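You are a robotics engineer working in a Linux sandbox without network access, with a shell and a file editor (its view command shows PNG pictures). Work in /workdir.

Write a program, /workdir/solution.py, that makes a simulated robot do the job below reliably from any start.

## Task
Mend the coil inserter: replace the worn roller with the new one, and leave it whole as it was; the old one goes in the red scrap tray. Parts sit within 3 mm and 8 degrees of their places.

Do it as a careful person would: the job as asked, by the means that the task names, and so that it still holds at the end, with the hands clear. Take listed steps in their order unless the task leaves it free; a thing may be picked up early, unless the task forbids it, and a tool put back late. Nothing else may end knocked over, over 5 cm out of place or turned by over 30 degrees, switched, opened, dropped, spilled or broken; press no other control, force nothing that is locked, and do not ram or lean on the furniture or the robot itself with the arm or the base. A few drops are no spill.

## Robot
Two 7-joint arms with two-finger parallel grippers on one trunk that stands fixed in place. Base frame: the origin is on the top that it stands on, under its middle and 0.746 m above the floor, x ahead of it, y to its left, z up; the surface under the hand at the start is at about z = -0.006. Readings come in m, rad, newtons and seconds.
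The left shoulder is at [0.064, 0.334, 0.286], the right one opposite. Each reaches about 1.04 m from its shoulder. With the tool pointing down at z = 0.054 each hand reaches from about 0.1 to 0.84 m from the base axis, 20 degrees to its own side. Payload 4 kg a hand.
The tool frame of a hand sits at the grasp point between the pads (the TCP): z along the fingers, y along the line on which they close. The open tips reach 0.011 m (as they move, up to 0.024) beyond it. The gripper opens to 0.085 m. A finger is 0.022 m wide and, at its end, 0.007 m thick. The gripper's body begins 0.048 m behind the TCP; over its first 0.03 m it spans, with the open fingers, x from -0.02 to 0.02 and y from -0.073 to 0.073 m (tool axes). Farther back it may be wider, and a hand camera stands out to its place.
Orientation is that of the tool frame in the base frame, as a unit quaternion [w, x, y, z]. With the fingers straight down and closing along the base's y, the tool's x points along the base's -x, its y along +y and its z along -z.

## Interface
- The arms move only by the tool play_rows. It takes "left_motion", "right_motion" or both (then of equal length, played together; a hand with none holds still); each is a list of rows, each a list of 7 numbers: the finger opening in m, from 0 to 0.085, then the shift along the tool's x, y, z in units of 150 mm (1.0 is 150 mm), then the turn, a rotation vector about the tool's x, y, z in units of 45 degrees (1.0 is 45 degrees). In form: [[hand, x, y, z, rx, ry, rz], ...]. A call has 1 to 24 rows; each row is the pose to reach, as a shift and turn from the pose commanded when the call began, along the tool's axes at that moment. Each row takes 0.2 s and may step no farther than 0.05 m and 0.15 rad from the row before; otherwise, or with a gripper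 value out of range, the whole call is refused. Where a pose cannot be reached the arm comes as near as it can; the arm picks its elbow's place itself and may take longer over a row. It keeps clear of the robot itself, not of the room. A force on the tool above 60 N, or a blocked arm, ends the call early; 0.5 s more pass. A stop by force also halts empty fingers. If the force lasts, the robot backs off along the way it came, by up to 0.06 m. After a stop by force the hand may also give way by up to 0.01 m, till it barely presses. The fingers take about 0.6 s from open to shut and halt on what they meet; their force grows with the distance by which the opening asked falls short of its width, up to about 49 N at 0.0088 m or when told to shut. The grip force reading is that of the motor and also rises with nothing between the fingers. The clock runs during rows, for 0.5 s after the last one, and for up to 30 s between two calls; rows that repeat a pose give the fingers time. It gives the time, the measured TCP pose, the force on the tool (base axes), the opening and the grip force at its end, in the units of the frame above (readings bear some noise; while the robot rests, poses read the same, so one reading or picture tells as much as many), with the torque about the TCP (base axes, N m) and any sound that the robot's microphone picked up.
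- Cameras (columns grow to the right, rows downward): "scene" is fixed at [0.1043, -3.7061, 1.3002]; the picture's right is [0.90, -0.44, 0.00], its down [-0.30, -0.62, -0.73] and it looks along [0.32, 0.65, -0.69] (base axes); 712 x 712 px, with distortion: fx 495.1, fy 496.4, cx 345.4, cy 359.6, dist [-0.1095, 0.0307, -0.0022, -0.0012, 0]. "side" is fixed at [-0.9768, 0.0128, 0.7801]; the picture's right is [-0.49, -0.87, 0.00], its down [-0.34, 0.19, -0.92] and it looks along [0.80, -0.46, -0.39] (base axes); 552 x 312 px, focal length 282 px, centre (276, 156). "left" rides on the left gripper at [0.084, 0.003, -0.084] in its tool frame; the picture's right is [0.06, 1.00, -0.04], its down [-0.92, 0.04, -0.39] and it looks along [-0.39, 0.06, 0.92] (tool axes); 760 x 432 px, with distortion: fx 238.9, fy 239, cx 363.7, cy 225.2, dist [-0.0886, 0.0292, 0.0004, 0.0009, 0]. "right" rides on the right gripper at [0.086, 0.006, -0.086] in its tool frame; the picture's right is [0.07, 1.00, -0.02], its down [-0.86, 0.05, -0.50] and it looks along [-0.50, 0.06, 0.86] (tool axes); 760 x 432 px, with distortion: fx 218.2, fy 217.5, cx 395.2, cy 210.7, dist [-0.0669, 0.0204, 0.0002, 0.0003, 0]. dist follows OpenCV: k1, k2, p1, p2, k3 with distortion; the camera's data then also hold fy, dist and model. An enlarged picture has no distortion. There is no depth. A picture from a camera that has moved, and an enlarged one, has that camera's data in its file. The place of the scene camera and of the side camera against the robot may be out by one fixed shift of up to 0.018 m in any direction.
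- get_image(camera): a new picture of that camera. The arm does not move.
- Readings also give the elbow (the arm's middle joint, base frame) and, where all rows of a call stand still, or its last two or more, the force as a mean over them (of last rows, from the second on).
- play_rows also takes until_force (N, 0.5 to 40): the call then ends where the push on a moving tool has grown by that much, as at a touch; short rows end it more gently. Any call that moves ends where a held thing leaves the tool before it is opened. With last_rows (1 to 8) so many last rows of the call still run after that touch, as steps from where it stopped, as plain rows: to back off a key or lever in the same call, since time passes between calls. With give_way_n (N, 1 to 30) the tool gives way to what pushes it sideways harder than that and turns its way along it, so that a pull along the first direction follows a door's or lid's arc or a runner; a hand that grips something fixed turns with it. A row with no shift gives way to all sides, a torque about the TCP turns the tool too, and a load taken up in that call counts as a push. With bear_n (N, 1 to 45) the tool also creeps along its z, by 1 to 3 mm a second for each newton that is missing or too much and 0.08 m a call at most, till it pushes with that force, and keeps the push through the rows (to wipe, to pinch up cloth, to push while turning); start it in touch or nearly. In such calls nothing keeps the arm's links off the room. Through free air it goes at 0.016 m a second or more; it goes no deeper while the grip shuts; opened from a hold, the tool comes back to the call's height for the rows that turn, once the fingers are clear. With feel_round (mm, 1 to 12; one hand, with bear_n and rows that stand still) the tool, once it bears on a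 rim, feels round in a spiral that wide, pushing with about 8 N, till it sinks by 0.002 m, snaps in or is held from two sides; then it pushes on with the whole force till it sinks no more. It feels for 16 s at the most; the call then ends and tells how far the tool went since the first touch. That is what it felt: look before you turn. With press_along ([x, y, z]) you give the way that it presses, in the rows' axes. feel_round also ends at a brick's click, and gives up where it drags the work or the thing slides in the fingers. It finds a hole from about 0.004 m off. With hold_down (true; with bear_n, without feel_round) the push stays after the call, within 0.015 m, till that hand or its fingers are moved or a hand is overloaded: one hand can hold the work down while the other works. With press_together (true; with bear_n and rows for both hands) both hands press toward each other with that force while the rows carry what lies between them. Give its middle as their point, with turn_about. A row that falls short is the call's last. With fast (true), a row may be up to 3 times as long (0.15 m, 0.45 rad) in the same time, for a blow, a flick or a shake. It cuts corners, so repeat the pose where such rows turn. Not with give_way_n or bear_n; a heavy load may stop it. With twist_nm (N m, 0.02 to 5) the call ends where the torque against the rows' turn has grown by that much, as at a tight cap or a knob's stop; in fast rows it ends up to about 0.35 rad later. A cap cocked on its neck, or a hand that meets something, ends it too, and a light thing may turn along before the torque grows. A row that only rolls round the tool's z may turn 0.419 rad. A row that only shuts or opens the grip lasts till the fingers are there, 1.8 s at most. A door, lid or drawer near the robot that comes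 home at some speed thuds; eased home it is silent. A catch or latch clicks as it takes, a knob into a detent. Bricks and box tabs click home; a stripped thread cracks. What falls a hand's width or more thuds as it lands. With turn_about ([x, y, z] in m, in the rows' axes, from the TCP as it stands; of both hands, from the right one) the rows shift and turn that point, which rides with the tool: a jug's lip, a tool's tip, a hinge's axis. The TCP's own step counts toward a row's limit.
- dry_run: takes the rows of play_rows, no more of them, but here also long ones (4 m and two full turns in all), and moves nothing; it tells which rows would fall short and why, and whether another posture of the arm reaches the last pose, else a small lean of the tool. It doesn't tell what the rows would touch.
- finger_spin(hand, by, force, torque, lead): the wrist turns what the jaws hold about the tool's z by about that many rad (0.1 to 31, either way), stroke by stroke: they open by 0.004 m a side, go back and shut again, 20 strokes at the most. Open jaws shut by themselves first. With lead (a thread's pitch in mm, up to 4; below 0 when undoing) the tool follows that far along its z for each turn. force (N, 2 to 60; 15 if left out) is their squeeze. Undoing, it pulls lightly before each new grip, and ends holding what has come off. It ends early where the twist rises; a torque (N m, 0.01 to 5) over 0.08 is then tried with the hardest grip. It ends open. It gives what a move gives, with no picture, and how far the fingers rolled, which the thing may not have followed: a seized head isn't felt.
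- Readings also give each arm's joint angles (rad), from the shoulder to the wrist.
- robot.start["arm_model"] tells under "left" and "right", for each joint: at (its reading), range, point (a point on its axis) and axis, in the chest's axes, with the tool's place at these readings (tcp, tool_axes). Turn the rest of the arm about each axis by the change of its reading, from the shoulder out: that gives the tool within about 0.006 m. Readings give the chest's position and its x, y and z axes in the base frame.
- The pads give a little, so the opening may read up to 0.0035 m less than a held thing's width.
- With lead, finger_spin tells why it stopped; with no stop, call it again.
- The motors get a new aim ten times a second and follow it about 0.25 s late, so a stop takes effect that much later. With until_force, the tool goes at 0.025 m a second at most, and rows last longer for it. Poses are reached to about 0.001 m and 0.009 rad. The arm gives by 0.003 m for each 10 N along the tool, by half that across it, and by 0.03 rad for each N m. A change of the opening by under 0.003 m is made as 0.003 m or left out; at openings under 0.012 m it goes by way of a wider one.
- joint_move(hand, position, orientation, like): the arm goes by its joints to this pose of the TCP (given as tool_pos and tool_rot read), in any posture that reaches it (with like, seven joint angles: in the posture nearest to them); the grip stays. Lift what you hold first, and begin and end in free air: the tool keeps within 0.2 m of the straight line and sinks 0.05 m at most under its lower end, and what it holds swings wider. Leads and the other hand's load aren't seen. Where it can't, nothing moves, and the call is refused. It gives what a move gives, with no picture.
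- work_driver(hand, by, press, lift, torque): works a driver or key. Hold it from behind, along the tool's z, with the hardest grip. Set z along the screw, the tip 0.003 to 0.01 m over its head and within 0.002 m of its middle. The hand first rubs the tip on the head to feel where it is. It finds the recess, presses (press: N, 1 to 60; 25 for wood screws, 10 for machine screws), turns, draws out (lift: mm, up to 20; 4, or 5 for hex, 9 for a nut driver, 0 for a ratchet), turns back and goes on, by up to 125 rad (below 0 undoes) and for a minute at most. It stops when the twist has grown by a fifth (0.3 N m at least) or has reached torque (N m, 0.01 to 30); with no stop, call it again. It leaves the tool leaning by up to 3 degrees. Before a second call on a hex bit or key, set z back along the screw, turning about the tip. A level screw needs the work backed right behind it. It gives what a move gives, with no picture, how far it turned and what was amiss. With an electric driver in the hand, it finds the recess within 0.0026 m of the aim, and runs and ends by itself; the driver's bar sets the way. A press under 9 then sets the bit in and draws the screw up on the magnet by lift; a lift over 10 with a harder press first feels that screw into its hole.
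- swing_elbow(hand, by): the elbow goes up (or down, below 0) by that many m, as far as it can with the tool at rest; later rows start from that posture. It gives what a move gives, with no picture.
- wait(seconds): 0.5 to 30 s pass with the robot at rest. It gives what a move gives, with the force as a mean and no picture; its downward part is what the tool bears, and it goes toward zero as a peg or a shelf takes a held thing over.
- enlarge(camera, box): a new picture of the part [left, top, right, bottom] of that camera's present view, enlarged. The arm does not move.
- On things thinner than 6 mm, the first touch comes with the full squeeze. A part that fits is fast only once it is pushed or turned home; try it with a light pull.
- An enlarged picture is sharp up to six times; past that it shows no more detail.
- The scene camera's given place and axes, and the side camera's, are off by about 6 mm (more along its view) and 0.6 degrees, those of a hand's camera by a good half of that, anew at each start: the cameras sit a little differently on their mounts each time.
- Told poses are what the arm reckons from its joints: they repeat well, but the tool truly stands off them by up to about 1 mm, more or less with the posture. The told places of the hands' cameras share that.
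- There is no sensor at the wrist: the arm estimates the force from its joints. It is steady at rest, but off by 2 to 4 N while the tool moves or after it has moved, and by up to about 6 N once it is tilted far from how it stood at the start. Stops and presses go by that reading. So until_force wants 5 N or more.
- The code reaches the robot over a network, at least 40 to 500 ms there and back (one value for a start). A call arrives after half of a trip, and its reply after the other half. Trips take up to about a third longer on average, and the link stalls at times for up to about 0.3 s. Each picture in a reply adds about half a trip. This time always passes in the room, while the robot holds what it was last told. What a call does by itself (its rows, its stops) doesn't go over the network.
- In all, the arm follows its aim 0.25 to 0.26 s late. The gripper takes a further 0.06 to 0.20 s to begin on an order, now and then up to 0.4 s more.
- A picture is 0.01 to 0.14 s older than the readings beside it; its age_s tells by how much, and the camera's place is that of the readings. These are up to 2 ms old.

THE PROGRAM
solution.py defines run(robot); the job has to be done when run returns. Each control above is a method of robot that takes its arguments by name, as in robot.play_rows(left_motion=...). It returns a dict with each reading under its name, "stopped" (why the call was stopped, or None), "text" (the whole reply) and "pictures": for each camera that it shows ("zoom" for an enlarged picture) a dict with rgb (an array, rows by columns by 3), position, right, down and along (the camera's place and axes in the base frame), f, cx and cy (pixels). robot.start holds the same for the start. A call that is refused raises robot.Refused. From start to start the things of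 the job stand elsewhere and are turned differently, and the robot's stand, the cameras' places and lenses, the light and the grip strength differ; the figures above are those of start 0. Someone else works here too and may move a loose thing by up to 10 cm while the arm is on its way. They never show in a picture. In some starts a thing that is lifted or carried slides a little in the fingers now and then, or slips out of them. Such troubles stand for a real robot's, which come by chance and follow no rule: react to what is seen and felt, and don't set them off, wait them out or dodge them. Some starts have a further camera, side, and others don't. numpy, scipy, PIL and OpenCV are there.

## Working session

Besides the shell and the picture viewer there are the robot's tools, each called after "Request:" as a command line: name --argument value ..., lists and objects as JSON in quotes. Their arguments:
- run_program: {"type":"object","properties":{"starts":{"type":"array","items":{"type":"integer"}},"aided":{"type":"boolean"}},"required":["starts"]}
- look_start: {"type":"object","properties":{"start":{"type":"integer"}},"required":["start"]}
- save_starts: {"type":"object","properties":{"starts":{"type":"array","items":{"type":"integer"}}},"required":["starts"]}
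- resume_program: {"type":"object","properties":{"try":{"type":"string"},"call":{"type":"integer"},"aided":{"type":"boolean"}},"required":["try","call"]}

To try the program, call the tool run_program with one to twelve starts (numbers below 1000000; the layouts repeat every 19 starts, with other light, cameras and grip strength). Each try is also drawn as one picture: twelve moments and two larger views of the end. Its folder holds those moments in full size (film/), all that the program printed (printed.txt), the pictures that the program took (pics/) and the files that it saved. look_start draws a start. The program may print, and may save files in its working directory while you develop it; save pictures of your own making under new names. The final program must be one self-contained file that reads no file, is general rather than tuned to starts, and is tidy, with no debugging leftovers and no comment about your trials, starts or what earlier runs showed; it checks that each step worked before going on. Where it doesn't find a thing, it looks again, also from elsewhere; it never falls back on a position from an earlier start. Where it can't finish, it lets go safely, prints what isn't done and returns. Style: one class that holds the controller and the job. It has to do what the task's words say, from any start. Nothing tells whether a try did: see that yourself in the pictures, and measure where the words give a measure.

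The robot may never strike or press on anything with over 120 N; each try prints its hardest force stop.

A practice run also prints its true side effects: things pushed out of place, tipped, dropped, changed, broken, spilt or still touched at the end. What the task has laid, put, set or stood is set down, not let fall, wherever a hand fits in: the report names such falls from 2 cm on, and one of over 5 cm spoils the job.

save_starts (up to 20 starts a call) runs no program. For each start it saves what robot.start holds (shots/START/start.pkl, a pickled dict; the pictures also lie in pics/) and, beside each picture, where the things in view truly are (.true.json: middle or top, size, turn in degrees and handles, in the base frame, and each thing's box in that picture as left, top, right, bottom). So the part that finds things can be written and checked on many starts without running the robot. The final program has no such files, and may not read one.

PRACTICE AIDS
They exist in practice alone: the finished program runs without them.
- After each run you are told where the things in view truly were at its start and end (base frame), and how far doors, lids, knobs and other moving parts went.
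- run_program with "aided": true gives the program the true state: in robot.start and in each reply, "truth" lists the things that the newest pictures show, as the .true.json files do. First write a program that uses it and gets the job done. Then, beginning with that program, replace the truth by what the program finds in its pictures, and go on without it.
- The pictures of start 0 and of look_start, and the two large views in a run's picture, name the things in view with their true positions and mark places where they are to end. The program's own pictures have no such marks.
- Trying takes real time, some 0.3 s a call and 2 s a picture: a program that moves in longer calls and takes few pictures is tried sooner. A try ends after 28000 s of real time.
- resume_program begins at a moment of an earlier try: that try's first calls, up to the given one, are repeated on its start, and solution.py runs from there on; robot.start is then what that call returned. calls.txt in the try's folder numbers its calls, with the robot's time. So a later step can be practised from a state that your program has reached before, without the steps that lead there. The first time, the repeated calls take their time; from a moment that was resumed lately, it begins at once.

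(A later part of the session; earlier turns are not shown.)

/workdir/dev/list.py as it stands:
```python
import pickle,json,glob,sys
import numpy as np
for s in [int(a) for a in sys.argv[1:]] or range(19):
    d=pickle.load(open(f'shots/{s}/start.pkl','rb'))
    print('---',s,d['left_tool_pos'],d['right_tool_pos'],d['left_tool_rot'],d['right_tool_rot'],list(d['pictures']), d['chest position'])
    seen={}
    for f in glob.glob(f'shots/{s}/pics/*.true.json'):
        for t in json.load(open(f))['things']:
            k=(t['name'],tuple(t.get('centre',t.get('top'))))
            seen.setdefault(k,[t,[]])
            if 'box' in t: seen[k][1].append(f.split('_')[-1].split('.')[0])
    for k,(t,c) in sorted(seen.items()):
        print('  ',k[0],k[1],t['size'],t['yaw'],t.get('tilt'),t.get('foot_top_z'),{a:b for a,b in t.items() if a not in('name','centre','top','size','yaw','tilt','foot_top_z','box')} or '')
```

```bash
cd /workdir; sed -i "s/t\['size'\],t\['yaw'\]/t.get('size'),t.get('yaw')/" dev/list.py; python3 dev/list.py 15 16 17 18
cat > dev/mont.py <<'E'
import pickle,sys,cv2,numpy as np
out=sys.argv[1]
rows=[]
for s in sys.argv[2:]:
    d=pickle.load(open(f'shots/{s}/start.pkl','rb'))
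    im=np.hstack([d['pictures'][c]['rgb'][::-1,::-1] for c in('left','right')]).copy()
    cv2.putText(im,s,(10,30),0,1,(255,255,0),2)
    rows.append(im)
cv2.imwrite(out,np.vstack(rows)[...,::-1])
E
python3 dev/mont.py pics/m1.png 1 2 3; python3 dev/mont.py pics/m2.png 4 5 6; python3 dev/mont.py pics/m3.png 9 10 11
```

```text
--- 15 [0.4558, -0.0587, 0.384] [0.3789, -0.5623, 0.3602] [0.0, 0.0, 1.0, 0.0] [-0.001, 0.0, 1.0, 0.0] ['scene', 'right', 'left', 'side'] [-0.0001, 0.0, 0.2859]
   banded greyboard pack (0.571, -0.725, 0.021) [0.145, 0.208, 0.017] -99.0 0 [0.013, 0.029] 
   banded greyboard pack (0.572, -0.721, 0.004) [0.145, 0.208, 0.017] -95.0 0 [-0.004, 0.013] 
   bearing clip (0.315, -0.164, 0.083) [0.016, 0.036, 0.028] -87.0 0 [0.069, 0.097] 
   bearing clip (0.325, -0.336, 0.083) [0.016, 0.036, 0.028] -87.0 0 [0.069, 0.097] 
   green binding disc (0.333, 0.126, 0.017) [0.006, 0.034, 0.034] 3.0 2 [0.0, 0.035] 
   new roller (0.231, -0.288, 0.014) [0.192, 0.036, 0.036] -71.0 0 [-0.004, 0.032] 
   red binding disc (0.29, 0.124, 0.017) [0.006, 0.034, 0.034] 3.0 2 [0.0, 0.035] 
   red scrap tray (0.268, -0.452, 0.01) [0.09, 0.225, 0.028] -88.0 0 [-0.004, 0.024] 
   roller leaflet (0.546, -0.291, 0.121) [0.395, 0.181, 0.249] -85.0 0 [-0.004, 0.245] 
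   scrap tray (0.268, -0.452, 0.0) [0.084, 0.22] -88.0 None None 
   window handle (0.724, -0.102, 0.732) None None None None {'handles': [[0.716, -0.103, 0.694]], 'moves': 'turns', 'axis': [-1.0, -0.06, 0.0], 'pivot': [0.758, -0.1, 0.774], 'now': 0.0, 'shut_open': [0.0, 90.0]}
   worn roller (0.32, -0.25, 0.063) [0.192, 0.036, 0.036] -87.0 0 [0.045, 0.081] 
--- 16 [0.5366, 0.0845, 0.3251] [0.472, -0.3492, 0.2902] [0.0, 0.0, 1.0, 0.0] [0.0, 0.001, 1.0, 0.0] ['scene', 'right', 'left', 'side'] [-0.0, 0.0002, 0.2856]
   banded greyboard pack (0.51, -0.615, 0.023) [0.139, 0.2, 0.018] -108.0 0 [0.014, 0.032] 
   banded greyboard pack (0.511, -0.612, 0.005) [0.139, 0.2, 0.018] -105.0 0 [-0.004, 0.014] 
   bearing clip (0.349, -0.174, 0.076) [0.015, 0.034, 0.026] -95.0 0 [0.063, 0.089] 
   bearing clip (0.365, -0.016, 0.076) [0.015, 0.034, 0.026] -95.0 0 [0.063, 0.089] 
   blue binding disc (0.341, 0.283, 0.016) [0.006, 0.033, 0.033] -5.0 2 [-0.001, 0.033] 
   disc binding leaflet (0.67, 0.417, 0.123) [0.404, 0.185, 0.255] -95.0 0 [-0.004, 0.251] 
   green binding disc (0.423, 0.276, 0.016) [0.006, 0.033, 0.033] -5.0 2 [-0.001, 0.033] 
   new roller (0.236, -0.04, 0.013) [0.177, 0.034, 0.034] -128.0 0 [-0.004, 0.029] 
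   red binding disc (0.382, 0.279, 0.016) [0.006, 0.033, 0.033] -5.0 2 [-0.001, 0.033] 
   red scrap tray (0.34, -0.278, 0.009) [0.094, 0.222, 0.027] -127.0 0 [-0.004, 0.023] 
   roller leaflet (0.589, -0.123, 0.123) [0.404, 0.185, 0.255] -97.0 0 [-0.004, 0.251] 
   scrap tray (0.34, -0.278, 0.0) [0.088, 0.216] -127.0 None None 
   worn roller (0.357, -0.095, 0.057) [0.177, 0.034, 0.034] -95.0 0 [0.041, 0.074] 
   yellow binding disc (0.301, 0.287, 0.016) [0.006, 0.033, 0.033] -5.0 2 [-0.001, 0.033] 
--- 17 [0.5428, 0.0287, 0.2812] [0.4394, -0.3794, 0.3204] [0.0, 0.0, 1.0, 0.0] [0.0, 0.0, 1.0, 0.0] ['scene', 'right', 'left', 'side'] [-0.0001, -0.0, 0.2858]
   banded greyboard pack (0.608, -0.548, 0.008) [0.14, 0.218, 0.019] -40.0 0 [-0.002, 0.018] 
   banded greyboard pack (0.611, -0.55, 0.027) [0.14, 0.218, 0.019] -44.0 0 [0.018, 0.037] 
   bearing clip (0.331, -0.012, 0.079) [0.015, 0.034, 0.026] -81.0 0 [0.066, 0.092] 
   bearing clip (0.355, -0.17, 0.079) [0.015, 0.034, 0.026] -81.0 0 [0.066, 0.092] 
   green binding disc (0.32, 0.284, 0.02) [0.006, 0.034, 0.034] 9.0 2 [0.002, 0.038] 
   new roller (0.288, 0.157, 0.015) [0.178, 0.034, 0.034] -153.0 0 [-0.002, 0.032] 
   red binding disc (0.278, 0.278, 0.02) [0.006, 0.034, 0.034] 9.0 2 [0.002, 0.038] 
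   red scrap tray (0.307, -0.344, 0.013) [0.091, 0.222, 0.029] -85.0 0 [-0.002, 0.027] 
   roller leaflet (0.586, -0.053, 0.131) [0.421, 0.193, 0.266] -81.0 0 [-0.002, 0.264] 
   scrap tray (0.307, -0.344, 0.002) [0.085, 0.216] -85.0 None None 
   worn roller (0.343, -0.091, 0.06) [0.178, 0.034, 0.034] -81.0 0 [0.043, 0.077] 
--- 18 [0.4501, 0.095, 0.3031] [0.3911, -0.2415, 0.3663] [0.0, 0.0, 1.0, 0.0] [0.0, 0.001, 1.0, 0.0] ['scene', 'right', 'left', 'side'] [-0.0001, -0.0, 0.286]
   bearing clip (0.242, 0.003, 0.076) [0.015, 0.033, 0.026] -51.0 0 [0.063, 0.089] 
   bearing clip (0.341, -0.12, 0.076) [0.015, 0.033, 0.026] -51.0 0 [0.063, 0.089] 
   new roller (0.148, 0.069, 0.018) [0.177, 0.033, 0.033] 39.0 1 [0.001, 0.035] 
   red scrap tray (0.413, -0.184, 0.01) [0.096, 0.233, 0.03] -52.0 0 [-0.004, 0.025] 
   roller leaflet (0.494, 0.095, 0.128) [0.421, 0.193, 0.266] -49.0 0 [-0.004, 0.261] 
   scrap tray (0.413, -0.184, 0.0) [0.089, 0.227] -52.0 None None 
   worn roller (0.291, -0.058, 0.057) [0.177, 0.033, 0.033] -51.0 0 [0.04, 0.074] 
```

View /workdir/pics/m1.png

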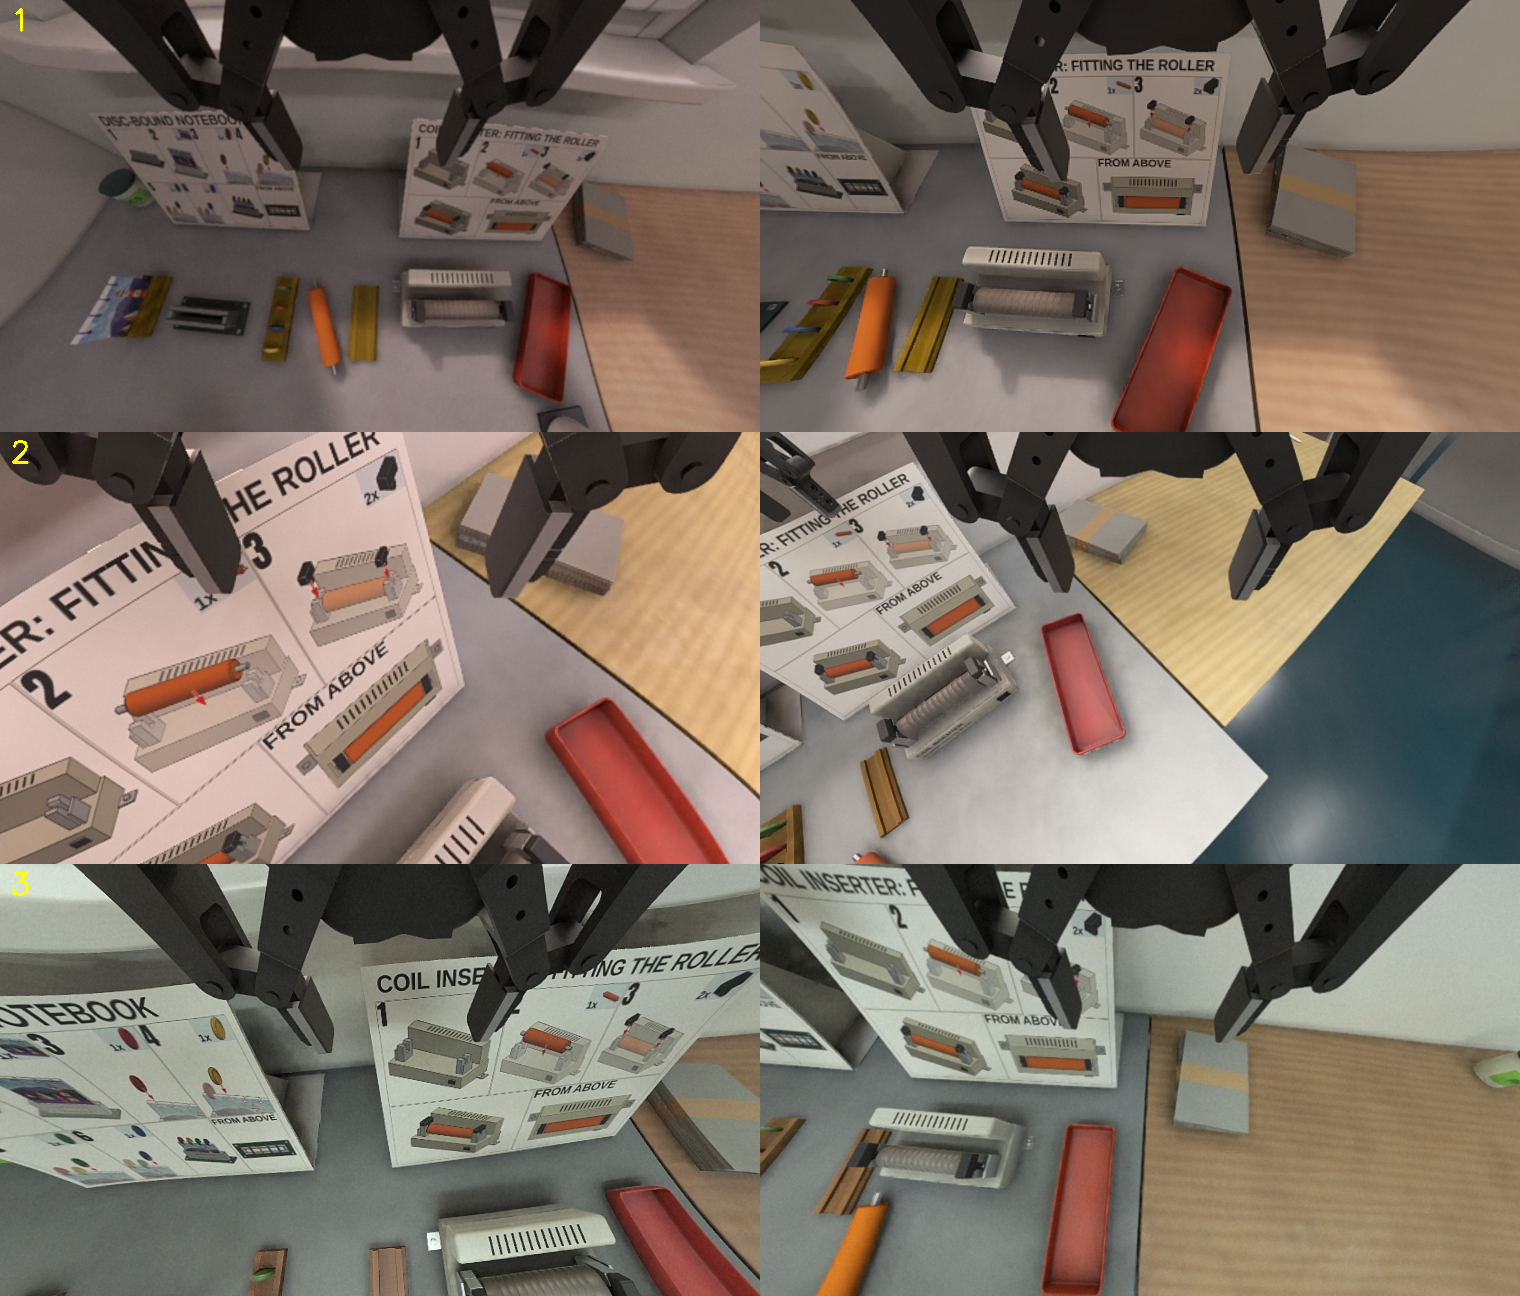

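View /workdir/pics/m3.png

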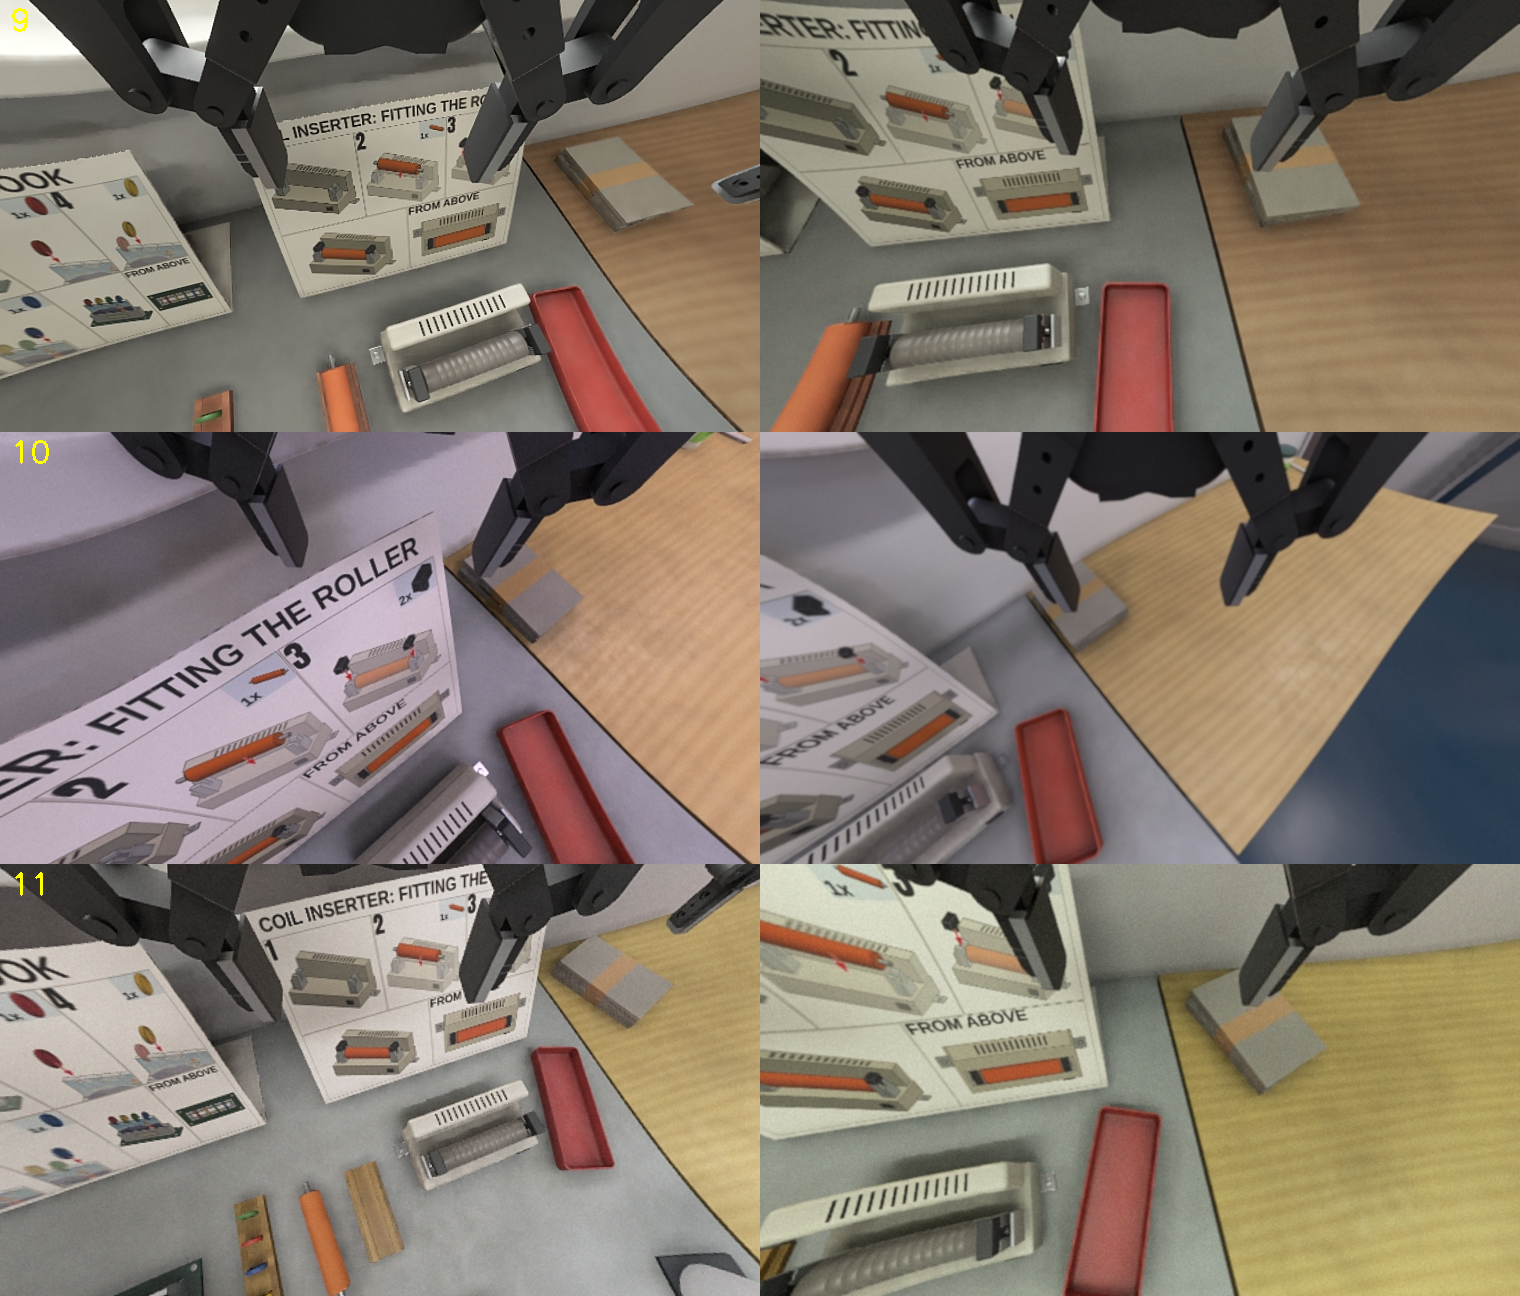

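```bash
cd /workdir; cat > dev/lib.py <<'E'
import numpy as np, cv2, pickle
from scipy.spatial.transform import Rotation as Rot
np.set_printoptions(precision=4,suppress=True,linewidth=200)
def qmat(q): return Rot.from_quat([q[1],q[2],q[3],q[0]]).as_matrix()
def matq(R):
    q=Rot.from_matrix(R).as_quat(); return [q[3],q[0],q[1],q[2]]
def down(yaw,pitch=0.0):
    return Rot.from_euler('z',yaw).as_matrix()@Rot.from_euler('y',pitch).as_matrix()@np.diag([-1.,1,-1])
class Bot:
    def __init__(s,robot):
        s.r=robot; s.last=robot.start; s.n=0
        s.grip={h:min(0.085,s.last[h+'_gripper_width']) for h in('left','right')}
        s.truth=robot.start.get('truth')
    def pose(s,h): return np.array(s.last[h+'_tool_pos']),qmat(s.last[h+'_tool_rot'])
    def move(s,h,p=None,R=None,g=None,step=0.04,turn=0.13,hold=0,**kw):
        p0,R0=s.pose(h)
        p=p0 if p is None else np.array(p,float); R=R0 if R is None else R
        if g is not None: s.grip[h]=g
        while True:
            p0,R0=s.pose(h)
            d=R0.T@(p-p0); w=Rot.from_matrix(R0.T@R).as_rotvec()
            n=max(1,int(np.ceil(max(np.linalg.norm(d)/step,np.linalg.norm(w)/turn))))
            m=min(n,24-hold)
            rows=[[s.grip[h],*(d*i/n/0.15),*(w*i/n/(np.pi/4))] for i in range(1,m+1)]
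            if m==n: rows+=[rows[-1]]*hold
            s.last=s.r.play_rows(**{h+'_motion':[[float(x) for x in r] for r in rows]},**kw)
            if s.last['stopped'] or m==n: break
        s.say(h,'move->%s'%p)
        return s.last
    def say(s,h,t=''):
        l=s.last
        print(t,h,'t',l['time'],'pos',l[h+'_tool_pos'],'F',l[h+'_wrist_force'],'T',l[h+'_ft_torque'],'w',l[h+'_gripper_width'],l[h+'_finger_force'],'stop',l['stopped'],{k:v for k,v in l.items() if 'sound' in k or 'hear' in k})
    def hand(s,h,g,n=4):
        s.grip[h]=g
        s.last=s.r.play_rows(**{h+'_motion':[[g,0,0,0,0,0,0]]*n}); s.say(h,'grip')
    def snap(s,c,name,box=None):
        r=s.r.get_image(camera=c) if box is None else s.r.enlarge(camera=c,box=[int(b) for b in box])
        pic=r['pictures'][c if box is None else 'zoom']
        pickle.dump({'pic':pic,'truth':r.get('truth'),'last':{k:v for k,v in s.last.items() if k not in('pictures',)}},open(name+'.pkl','wb'))
        return pic
def project(pic,P):
    P=np.atleast_2d(P)-pic['position']
    z=P@pic['along']; x=P@pic['right']/z; y=P@pic['down']/z
    k1,k2,p1,p2,k3=pic.get('dist',np.zeros(5)); r=x*x+y*y
    f=1+k1*r+k2*r*r+k3*r**3
    return np.stack([pic['f']*(x*f+2*p1*x*y+p2*(r+2*x*x))+pic['cx'],pic.get('fy',pic['f'])*(y*f+p1*(r+2*y*y)+2*p2*x*y)+pic['cy']],-1)
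def things(tr,name):
    if isinstance(tr,dict): tr=tr.get('things',tr)
    return [t for t in tr if t['name']==name]
E
cat > dev/e1.py <<'E'
def run(robot):
    b=Bot(robot)
    print(b.truth)
    w=things(b.truth,'worn roller')[0]
    c=np.array(w['centre']); a=np.radians(w['yaw']); u=np.array([np.cos(a),np.sin(a),0]); v=np.array([-u[1],u[0],0])
    yaw=a+np.pi/2
    b.move('left',[0.35,0.25,0.38])
    print(b.last['text']); print(b.last.keys())
    h='right'
    b.move(h,c+[0,0,0.22],down(yaw))
    p=b.snap(h,'a')
    b.move(h,c+[0,0,0.12],down(yaw,0.45))
    p=b.snap(h,'b')
    for i,sg in enumerate((1,-1)):
        q=c+sg*u*0.08+[0,0,0.02]
        b.move(h,q+[0,0,0.06],down(yaw))
        p=b.snap(h,'c%d'%i)
        x,y=project(p,q)[0]
        b.snap(h,'cz%d'%i,[x-60,y-45,x+60,y+45])
    q=c+u*0.08+[0,0,0.02]
    b.move(h,q+[0,0,0.06],down(yaw))
    b.move(h,q+[0,0,0.05]+u*0.03,down(yaw+np.pi/2,-0.3))
    p=b.snap(h,'d')
    x,y=project(p,q)[0]
    b.snap(h,'dz',[x-60,y-45,x+60,y+45])
    b.move(h,q+[0,0,0.06],down(yaw))
    b.move(h,q+[0,0,0.04]-v*0.06,down(yaw,-0.5))
    p=b.snap(h,'e')
    x,y=project(p,q)[0]
    b.snap(h,'ez',[x-60,y-45,x+60,y+45])
    b.move(h,c+[0,0,0.2]-v*0.0,down(yaw,-0.5))
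    p=b.snap(h,'f')
    b.snap(h,'fz',[250,0,550,220])
E
cat dev/lib.py dev/e1.py > solution.py
```

```text
(no output)
```

Request:
run_program --starts '[1]' --aided true

```text
start 1: the program ran to its end; ended at 26 s after 22 calls; force stops 0; side effects: none; picture: runs/002_start1/film.png
truly, at the start (base frame, m): new roller middle [0.319, 0.153, 0.013], turned 16.0 degrees; bearing clip middle [0.343, -0.039, 0.081], turned -95.0 degrees; bearing clip middle [0.329, -0.208, 0.081], turned -95.0 degrees; worn roller middle [0.336, -0.124, 0.061], turned -95.0 degrees; scrap tray top [0.267, -0.337, -0.001], turned -117.0 degrees; red scrap tray middle [0.267, -0.337, 0.008], turned -117.0 degrees; roller leaflet middle [0.583, -0.225, 0.118], turned -94.0 degrees; green binding disc middle [0.395, 0.248, 0.015], turned -5.0 degrees; red binding disc middle [0.355, 0.251, 0.015], turned -5.0 degrees
truly, at the end (base frame, m): new roller middle [0.319, 0.153, 0.013], turned 16.0 degrees; bearing clip middle [0.343, -0.039, 0.081], turned -95.0 degrees; bearing clip middle [0.329, -0.208, 0.081], turned -95.0 degrees; worn roller middle [0.336, -0.124, 0.061], turned -95.0 degrees; scrap tray top [0.267, -0.337, -0.001], turned -117.0 degrees; roller leaflet middle [0.583, -0.225, 0.118], turned -94.0 degrees; red scrap tray middle [0.267, -0.337, 0.008], turned -117.0 degrees; red binding disc middle [0.355, 0.251, 0.015], turned -5.0 degrees; blue binding disc middle [0.316, 0.255, 0.015], turned -5.0 degrees; green binding disc middle [0.395, 0.248, 0.015], turned -5.0 degrees; yellow binding disc middle [0.276, 0.258, 0.015], turned -5.0 degrees; disc binding leaflet middle [0.641, 0.394, 0.118], turned -95.0 degrees
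os: [0.3499, 0.2505, 0.3797]
left_tool_rot: [0.002, -0.001, 1.0, -0.002]
left_wrist_force: [-0.8, -3.2, -0.9]
left_ft_torque: [0.4, -0.1, 0.03]
left_gripper_width: 0.0852
left_finger_force: 0.0
left_joint angles: [0.213, -0.033, -0.045, 1.658, -0.003, 1.511, 2.882]
left_elbow: [0.047, 0.338, 0.706]
right_tool_pos: [0.349, -0.3, 0.349]
right_tool_rot: [0.0, -0.001, 1.0, 0.0]
right_wrist_force: [0.2, -0.1, 0.1]
right_ft_torque: [0.01, 0.02, -0.02]
right_gripper_width: 0.0852
right_finger_force: 0.0
right_joint angles: [1.899, -0.559, 1.129, 1.796, 0.501, 1.602, 2.323]
right_elbow: [0.139, -0.5341, 0.646]
left joints allow a turn about the tool's z of: [0.175, -5.934]
chest position: [0.0, -0.0, 0.2859]
chest axes: [[1.0, 0.0001, 0.0], [-0.0001, 1.0, 0.0], [0.0, 0.0, 1.0]]
dict_keys(['stopped', 'text', 'time', 'left_tool_pos', 'left_tool_rot', 'left_wrist_force', 'left_ft_torque', 'left_gripper_width', 'left_finger_force', 'left_joint angles', 'left_elbow', 'right_tool_pos', 'right_tool_rot', 'right_wrist_force', 'right_ft_torque', 'right_gripper_width', 'right_finger_force', 'right_joint angles', 'right_elbow', "left joints allow a turn about the tool's z of", 'chest position', 'chest axes', 'truth', 'pictures'])
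move->[ 0.336 -0.124  0.281] right t 3.8 pos [0.3356, -0.1242, 0.2809] F [-2.8, -0.3, 0.9] T [0.23, -0.77, 0.08] w 0.0852 0.0 stop None {}
move->[ 0.336 -0.124  0.181] right t 5.9 pos [0.3362, -0.1234, 0.181] F [0.4, -1.0, 2.5] T [0.22, -0.21, 0.03] w 0.0852 0.1 stop None {}
move->[ 0.329  -0.2037  0.141 ] right t 7.9 pos [0.3296, -0.2045, 0.1408] F [-1.2, 1.0, 0.1] T [-0.13, -0.16, 0.09] w 0.0852 0.0 stop None {}
move->[ 0.343  -0.0443  0.141 ] right t 10.8 pos [0.3451, -0.0451, 0.1416] F [-1.3, -0.4, 0.2] T [0.27, -0.42, 0.15] w 0.0852 0.0 stop None {}
move->[ 0.329  -0.2037  0.141 ] right t 13.3 pos [0.3283, -0.2028, 0.1418] F [0.2, 3.2, 2.0] T [-0.32, 0.05, 0.29] w 0.0852 0.0 stop None {}
move->[ 0.3264 -0.2336  0.131 ] right t 16.7 pos [0.3258, -0.233, 0.1316] F [-2.8, 2.1, 1.2] T [-0.24, -0.61, 0.05] w 0.0852 0.1 stop None {}
move->[ 0.329  -0.2037  0.141 ] right t 20.9 pos [0.3299, -0.2041, 0.1415] F [-0.5, -0.3, -0.6] T [0.04, -0.25, -0.03] w 0.0852 0.0 stop None {}
move->[ 0.2693 -0.1985  0.121 ] right t 22.2 pos [0.2964, -0.2009, 0.1303] F [0.9, 2.0, -0.2] T [0.05, 0.06, 0.14] w 0.0852 0.1 stop None {}
move->[ 0.336 -0.124  0.261] right t 24.6 pos [0.3378, -0.1242, 0.2612] F [-1.1, 1.7, -0.1] T [-0.11, -0.5, 0.0] w 0.0852 0.2 stop None {}
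```

```bash
cd /workdir; ls runs/*/ runs/*/pics; cat runs/002_start1/calls.txt; head -c 1500 runs/002_start1/printed.txt
```

```text
runs/002_start1/:
a.pkl
b.pkl
c0.pkl
c1.pkl
calls.txt
cz0.pkl
cz1.pkl
d.pkl
dz.pkl
e.pkl
ez.pkl
f.pkl
film
film.png
fz.pkl
pics
printed.txt
solution.py

runs/002_start1/pics:
000_left.json
000_left.png
000_right.json
000_right.png
000_scene.json
000_scene.png
000_side.json
000_side.png
003_right.json
003_right.png
006_right.json
006_right.png
008_right.json
008_right.png
009_zoom.json
009_zoom.png
011_right.json
011_right.png
013_zoom.json
013_zoom.png
017_right.json
017_right.png
018_zoom.json
018_zoom.png
022_right.json
022_right.png
023_zoom.json
023_zoom.png
025_right.json
025_right.png
026_zoom.json
026_zoom.png
1 2.1 s play_rows
2 3.8 s play_rows
3 4.1 s get_image
4 5.9 s play_rows
5 6.2 s get_image
6 7.9 s play_rows
7 8.2 s get_image
8 8.6 s enlarge
9 10.8 s play_rows
10 11.1 s get_image
11 11.5 s enlarge
12 13.3 s play_rows
13 16.7 s play_rows
14 17.0 s get_image
15 17.4 s enlarge
16 20.9 s play_rows
17 22.2 s play_rows
18 22.5 s get_image
19 22.9 s enlarge
20 24.6 s play_rows
21 24.9 s get_image
22 25.3 s enlarge
[{'name': 'new roller', 'centre': [0.319, 0.153, 0.013], 'size': [0.19, 0.036, 0.036], 'yaw': 16.0, 'tilt': 0, 'foot_top_z': [-0.005, 0.031]}, {'name': 'bearing clip', 'centre': [0.343, -0.039, 0.081], 'size': [0.016, 0.036, 0.028], 'yaw': -95.0, 'tilt': 0, 'foot_top_z': [0.067, 0.095]}, {'name': 'bearing clip', 'centre': [0.329, -0.208, 0.081], 'size': [0.016, 0.036, 0.028], 'yaw': -95.0, 'tilt': 0, 'foot_top_z': [0.067, 0.095]}, {'name': 'worn roller', 'centre': [0.336, -0.124, 0.061], 'size': [0.19, 0.036, 0.036], 'yaw': -95.0, 'tilt': 0, 'foot_top_z': [0.043, 0.079]}, {'name': 'scrap tray', 'top': [0.267, -0.337, -0.001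], 'size': [0.091, 0.243], 'yaw': -117.0}, {'name': 'red scrap tray', 'centre': [0.267, -0.337, 0.008], 'size': [0.097, 0.249, 0.028], 'yaw': -117.0, 'tilt': 0, 'foot_top_z': [-0.005, 0.022]}, {'name': 'roller leaflet', 'centre': [0.583, -0.225, 0.118], 'size': [0.391, 0.179, 0.247], 'yaw': -94.0, 'tilt': 0, 'foot_top_z': [-0.005, 0.241]}, {'name': 'green binding disc', 'centre': [0.395, 0.248, 0.015], 'size': [0.006, 0.032, 0.032], 'yaw': -5.0, 'tilt': 2, 'foot_top_z': [-0.002, 0.031]}, {'name': 'red binding disc', 'centre': [0.355, 0.251, 0.015], 'size': [0.006, 0.032, 0.032], 'yaw': -5.0, 'tilt': 2, 'foot_top_z': [-0.002, 0.031]}]
move->[0.35 0.25 0.38] left t 2.1 pos [0.3499, 0.2505, 0.3797] F [-0.8, -3.2, -0.9] T [0.4, -0.1, 0.03] w 0.0852 0.0 stop None {}
time: 2.1
left_tool_pos: [0.3499, 0.2505, 0.3797]
left_tool_rot: [0.002, -0.001, 1.0, -0.002]
lef
```

View /workdir/runs/002_start1/film.png

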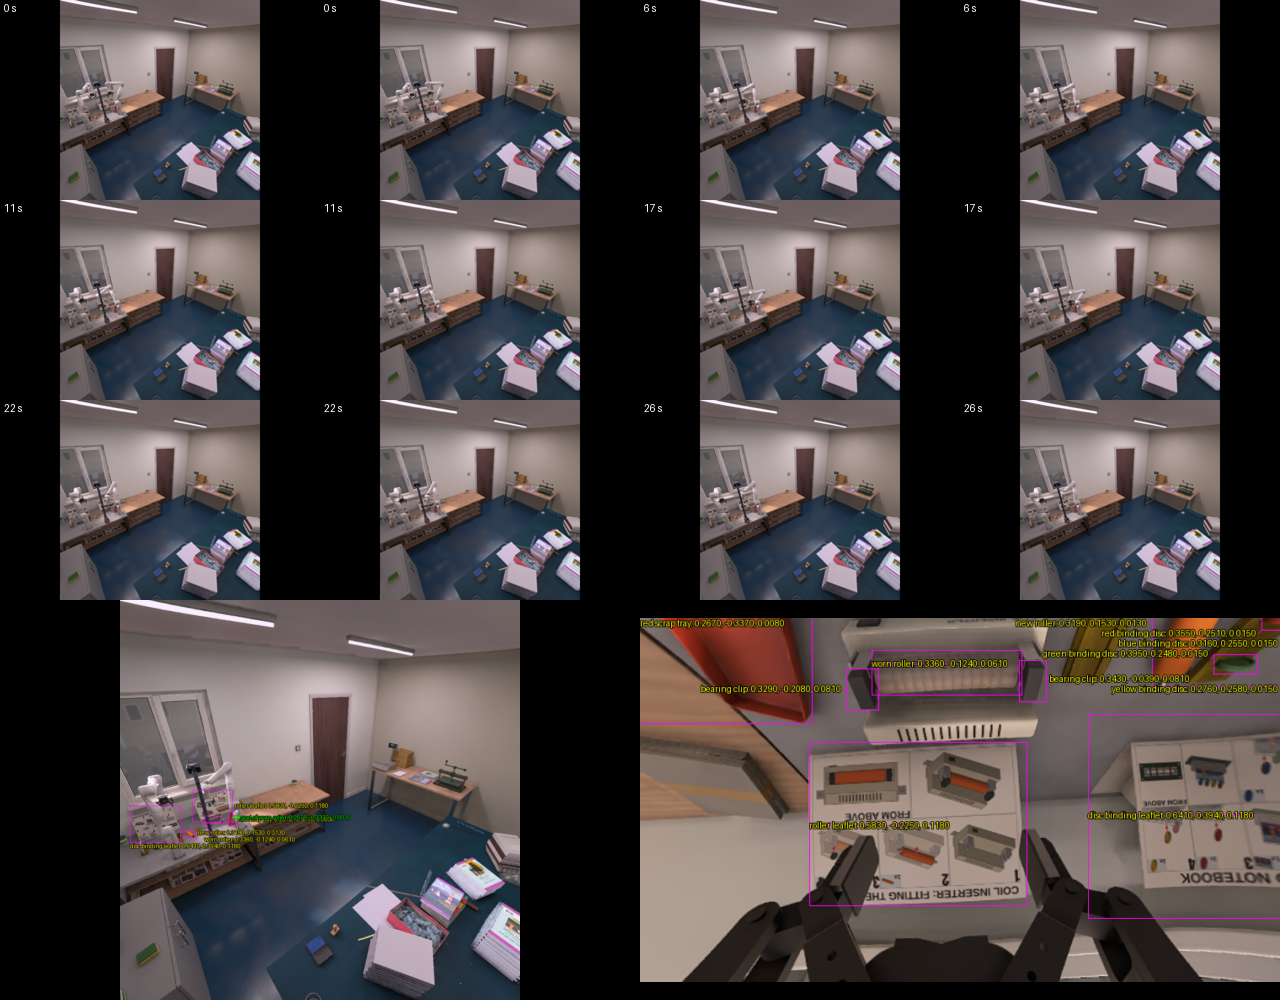

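```bash
cd /workdir; cat > dev/show.py <<'E'
import pickle,sys,cv2,numpy as np
# show.py out cols cellw files...
out=sys.argv[1]; cols=int(sys.argv[2]); W=int(sys.argv[3])
ims=[]
for f in sys.argv[4:]:
    im=pickle.load(open(f,'rb'))['pic']['rgb'] if f.endswith('pkl') else cv2.imread(f)[...,::-1]
    sh=im.shape
    im=im[::-1,::-1]
    im=cv2.resize(im,(W,int(im.shape[0]*W/im.shape[1])),interpolation=cv2.INTER_AREA)
    im=(255*(im/255.)**0.7).astype(np.uint8)
    cv2.putText(im,f.split('/')[-1]+str(sh[:2]),(5,18),0,.55,(255,255,0),1)
    ims.append(im)
rows=[]
for i in range(0,len(ims),cols):
    r=ims[i:i+cols]; H=max(x.shape[0] for x in r)
    r=[np.pad(x,((0,H-x.shape[0]),(0,0),(0,0))) for x in r]+[np.zeros((H,W,3),np.uint8)]*(cols-len(r))
    rows.append(np.hstack(r))
cv2.imwrite(out,np.vstack(rows)[...,::-1])
E
R=runs/002_start1; python3 dev/show.py pics/v1.png 2 760 $R/{a,b,cz0,cz1,dz,ez}.pkl
```

```text
(no output)
```

View /workdir/pics/v1.png

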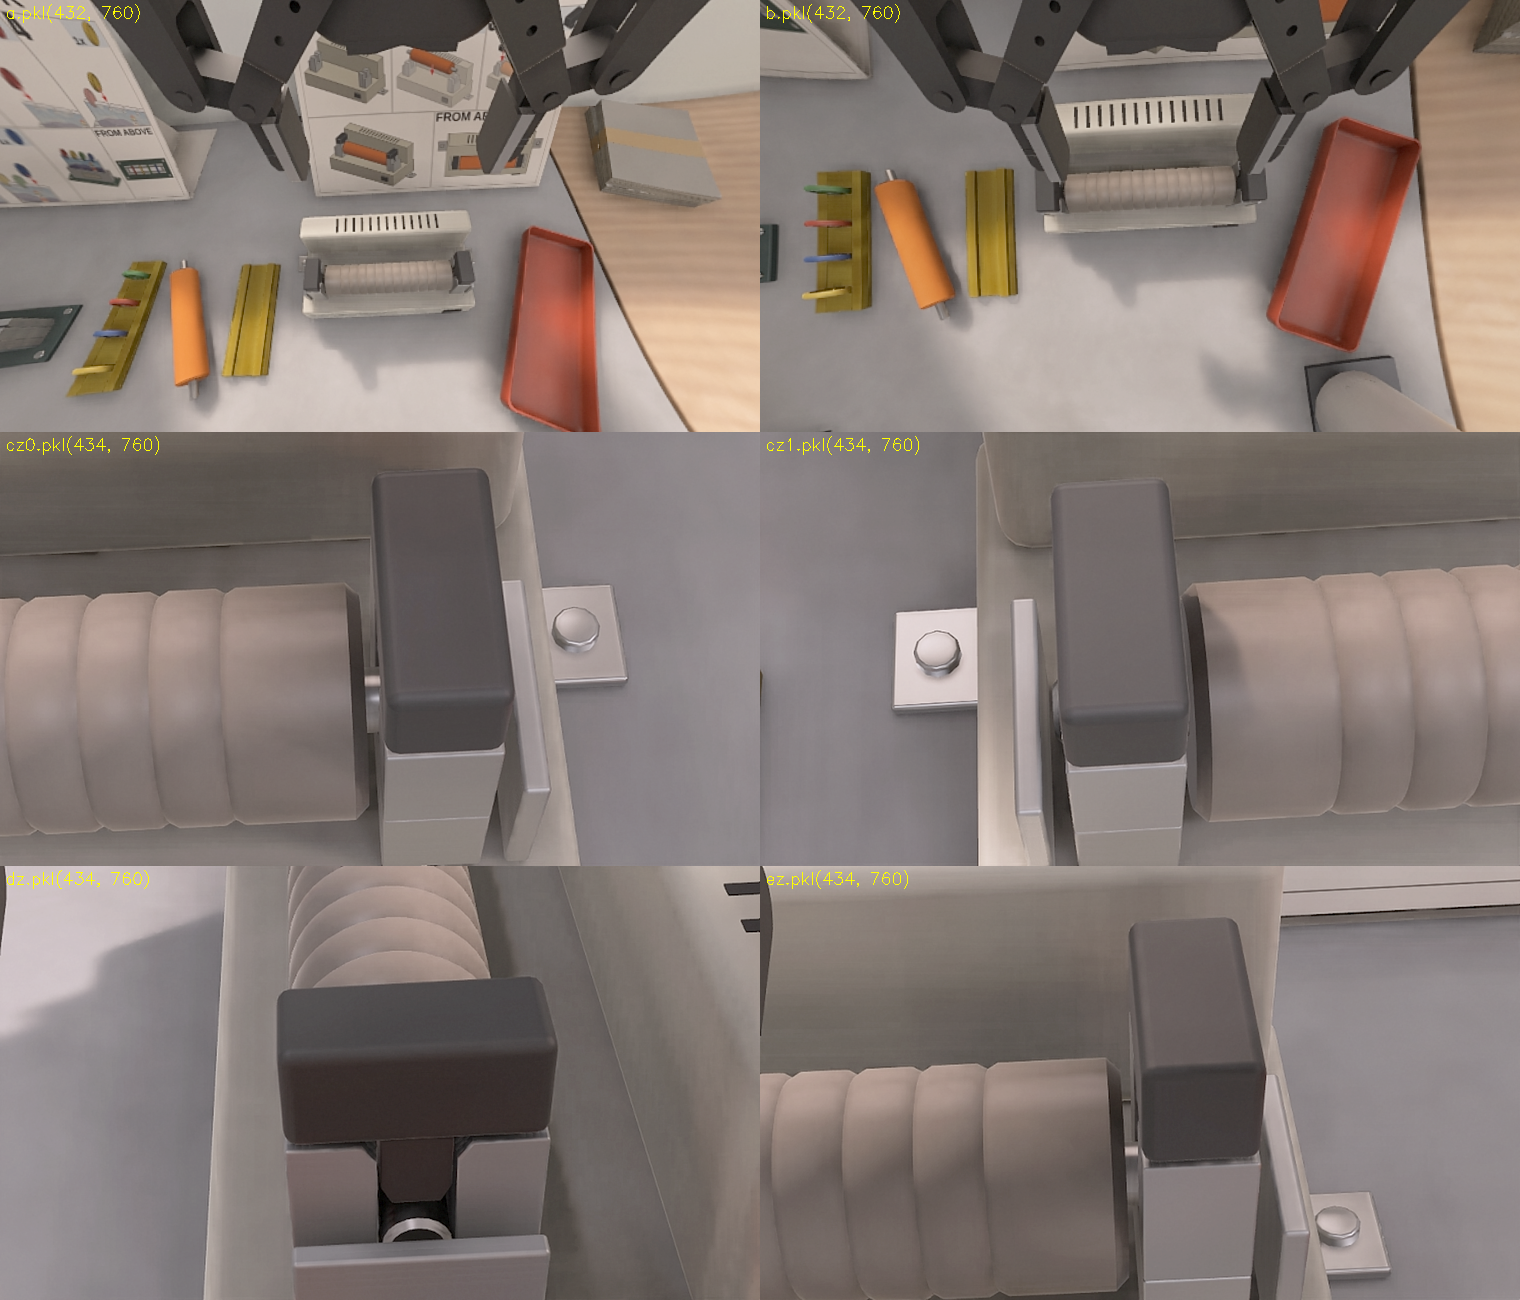

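```bash
cd /workdir; cat > dev/e2.py <<'E'
def run(robot):
    b=Bot(robot)
    w=things(b.truth,'worn roller')[0]
    cl=[np.array(t['centre']) for t in things(b.truth,'bearing clip')]
    c=np.array(w['centre']); u=cl[1]-cl[0]; u/=np.linalg.norm(u); v=np.array([-u[1],u[0],0]); a=np.arctan2(u[1],u[0])
    def tr():
        r=robot.get_image(camera='left')
        for t in r['truth']:
            if 'clip' in t['name'] or t['name'].endswith('roller'): print('    ',t['name'],t['centre'],t['yaw'],t['tilt'])
    h='left'
    r=robot.dry_run(left_motion=[[0.05,0,0,1,0,0,0],[0.05,0,-6,1,0,0,0],[0.05,0,0,1,0,0,3]])
    print({k:v for k,v in r.items() if k not in('pictures','truth')})
    p=robot.start['pictures']['side']; x,y=project(p,[0.1,0,0.3])[0]
    b.snap('side','s',[max(0,x-100),max(0,y-100),x+100,y+100])
    R=down(a)
    top=cl[0]+[0,0,0.014]
    b.move(h,top+[0,0,0.15],R,g=0.052)
    print(b.last['left_joint angles'])
    b.move(h,top+[0,0,0.04],R); b.move(h,top+[0,0,0.04],R)
    b.snap(h,'a')
    g=top+[0,0,0.007]
    b.move(h,g,R,until_force=8); b.move(h,g,R)
    b.snap(h,'b')
    b.hand(h,0.0,1)
    print(b.last['text'])
    p=b.snap(h,'c'); x,y=project(p,cl[0])[0]; box=[x-70,y-40,x+70,y+40]
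    b.snap(h,'cz',box)
    for i in range(8):
        b.move(h,g+[0,0,0.003*(i+1)],R)
        if 'sound' in b.last['text']: print(b.last['text'])
    b.move(h,g+[0,0,0.05],R); tr()
    b.snap(h,'dz',box)
    p=b.snap(h,'e'); x,y=project(p,cl[0]-[0,0,0.01])[0]
    b.snap(h,'ez',[x-70,y-40,x+70,y+40])
    park=g-v*0.11
    b.move(h,park+[0,0,0.05],R)
    b.move(h,park-[0,0,0.06],R)
    b.move(h,park-[0,0,0.08],R,step=0.001,until_force=5)
    pk=b.pose(h)[0]; tr()
    b.hand(h,0.052,1)
    b.snap(h,'fz',box); tr()
    b.move(h,pk+[0,0,0.05],R); tr()
    b.move(h,pk,R,step=0.01)
    b.hand(h,0,1)
    b.move(h,park+[0,0,0.05],R)
    b.snap(h,'gz',box)
    b.move(h,g+[0,0,0.05],R)
    b.move(h,g+[0,0,0.016],R);b.move(h,g+[0,0,0.016],R); tr()
    for i in range(14):
        b.move(h,g+[0,0,0.014-0.002*i],R)
        if 'click' in b.last['text']: print(b.last['text']); print(b.last.keys())
    tr()
    b.move(h,g,R)
    b.move(h,g+[0,0,0.001],R)
    b.move(h,g,R)
    b.hand(h,0.052,1)
    b.move(h,g+[0,0,0.05],R); tr()
E
cat dev/lib.py dev/e2.py > solution.py
```

```text
(no output)
```

Request:
run_program --starts '[1]' --aided true

```text
start 1: the program ran to its end; ended at 65 s after 63 calls; force stops 1, the hardest at 81 N; side effects: none; picture: runs/003_start1/film.png
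truly, at the start (base frame, m): new roller middle [0.319, 0.153, 0.013], turned 16.0 degrees; bearing clip middle [0.343, -0.039, 0.081], turned -95.0 degrees; bearing clip middle [0.329, -0.208, 0.081], turned -95.0 degrees; worn roller middle [0.336, -0.124, 0.061], turned -95.0 degrees; scrap tray top [0.267, -0.337, -0.001], turned -117.0 degrees; red scrap tray middle [0.267, -0.337, 0.008], turned -117.0 degrees; roller leaflet middle [0.583, -0.225, 0.118], turned -94.0 degrees; green binding disc middle [0.395, 0.248, 0.015], turned -5.0 degrees; red binding disc middle [0.355, 0.251, 0.015], turned -5.0 degrees
truly, at the end (base frame, m): new roller middle [0.319, 0.153, 0.013], turned 16.0 degrees; bearing clip middle [0.343, -0.039, 0.082], turned -95.0 degrees; bearing clip middle [0.329, -0.208, 0.081], turned -95.0 degrees; worn roller middle [0.336, -0.124, 0.061], turned -95.0 degrees; scrap tray top [0.267, -0.337, -0.001], turned -117.0 degrees; roller leaflet middle [0.583, -0.225, 0.118], turned -94.0 degrees; blue binding disc middle [0.316, 0.255, 0.015], turned -5.0 degrees; yellow binding disc middle [0.276, 0.258, 0.015], turned -5.0 degrees; red scrap tray middle [0.267, -0.337, 0.008], turned -117.0 degrees
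top None {}
move->[ 0.343 -0.039  0.106] left t 51.1 pos [0.3431, -0.0392, 0.1062] F [-1.8, -3.3, -1.6] T [0.37, -0.18, 0.19] w 0.036 48.4 stop None {}
move->[ 0.343 -0.039  0.104] left t 52.1 pos [0.343, -0.0397, 0.1034] F [-3.3, -4.7, -0.4] T [0.36, -0.33, 0.22] w 0.036 47.4 stop None {}
move->[ 0.343 -0.039  0.102] left t 53.1 pos [0.343, -0.0395, 0.1027] F [-3.0, -6.0, 2.5] T [0.39, -0.42, 0.22] w 0.036 48.1 stop None {}
move->[ 0.343 -0.039  0.1  ] left t 54.0 pos [0.343, -0.0394, 0.1026] F [-2.9, -5.9, 5.2] T [0.39, -0.31, 0.23] w 0.036 47.4 stop None {}
move->[ 0.343 -0.039  0.098] left t 55.0 pos [0.343, -0.0397, 0.1025] F [-2.7, -4.7, 15.0] T [0.59, -0.18, 0.19] w 0.036 47.5 stop None {}
move->[ 0.343 -0.039  0.096] left t 56.0 pos [0.3426, -0.0401, 0.1017] F [-2.1, -3.1, 23.8] T [0.42, 0.04, 0.29] w 0.036 47.2 stop None {'heard': 'snap'}
move->[ 0.343 -0.039  0.094] left t 56.9 pos [0.3427, -0.0401, 0.1016] F [-4.7, -1.1, 39.0] T [0.38, -0.08, 0.38] w 0.036 47.6 stop None {}
move->[ 0.343 -0.039  0.092] left t 57.9 pos [0.3425, -0.04, 0.1009] F [-8.0, -0.5, 55.2] T [0.62, -0.11, 0.46] w 0.036 48.1 stop None {}
move->[ 0.343 -0.039  0.09 ] left t 59.0 pos [0.3424, -0.0396, 0.1024] F [-2.0, -2.8, 1.4] T [0.39, -0.25, 0.04] w 0.036 48.2 stop stopped in row 1 (left hand): the force on the tool passed its limit at 81 N (the readings are from after the stop); the commanded pose is now the measured one {'heard': 'pop'}
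     new roller [0.319, 0.153, 0.013] 16.0 0
     bearing clip [0.343, -0.039, 0.082] -95.0 0
     bearing clip [0.329, -0.208, 0.081] -95.0 0
     worn roller [0.336, -0.124, 0.061] -95.0 0
move->[ 0.343 -0.039  0.102] left t 60.3 pos [0.3427, -0.0398, 0.102] F [-1.4, -2.3, 5.3] T [0.41, -0.03, 0.06] w 0.036 47.7 stop None {}
move->[ 0.343 -0.039  0.103] left t 61.3 pos [0.3427, -0.0394, 0.1021] F [-2.5, -5.7, 2.2] T [0.38, -0.17, 0.08] w 0.036 48.1 stop None {}
move->[ 0.343 -0.039  0.102] left t 62.2 pos [0.3429, -0.0397, 0.102] F [-3.0, -4.6, 2.6] T [0.37, -0.07, 0.07] w 0.036 47.9 stop None {}
grip left t 63.6 pos [0.3432, -0.0383, 0.1009] F [-1.1, -2.6, -0.1] T [0.42, -0.16, 0.16] w 0.0528 0.0 stop None {}
move->[ 0.343 -0.039  0.152] left t 64.8 pos [0.3434, -0.0386, 0.1526] F [-1.9, -3.1, -2.9] T [0.36, -0.28, -0.25] w 0.0528 0.1 stop None {}
     new roller [0.319, 0.153, 0.013] 16.0 0
     bearing clip [0.343, -0.039, 0.082] -95.0 0
     bearing clip [0.329, -0.208, 0.081] -95.0 0
     worn roller [0.336, -0.124, 0.061] -95.0 0
```

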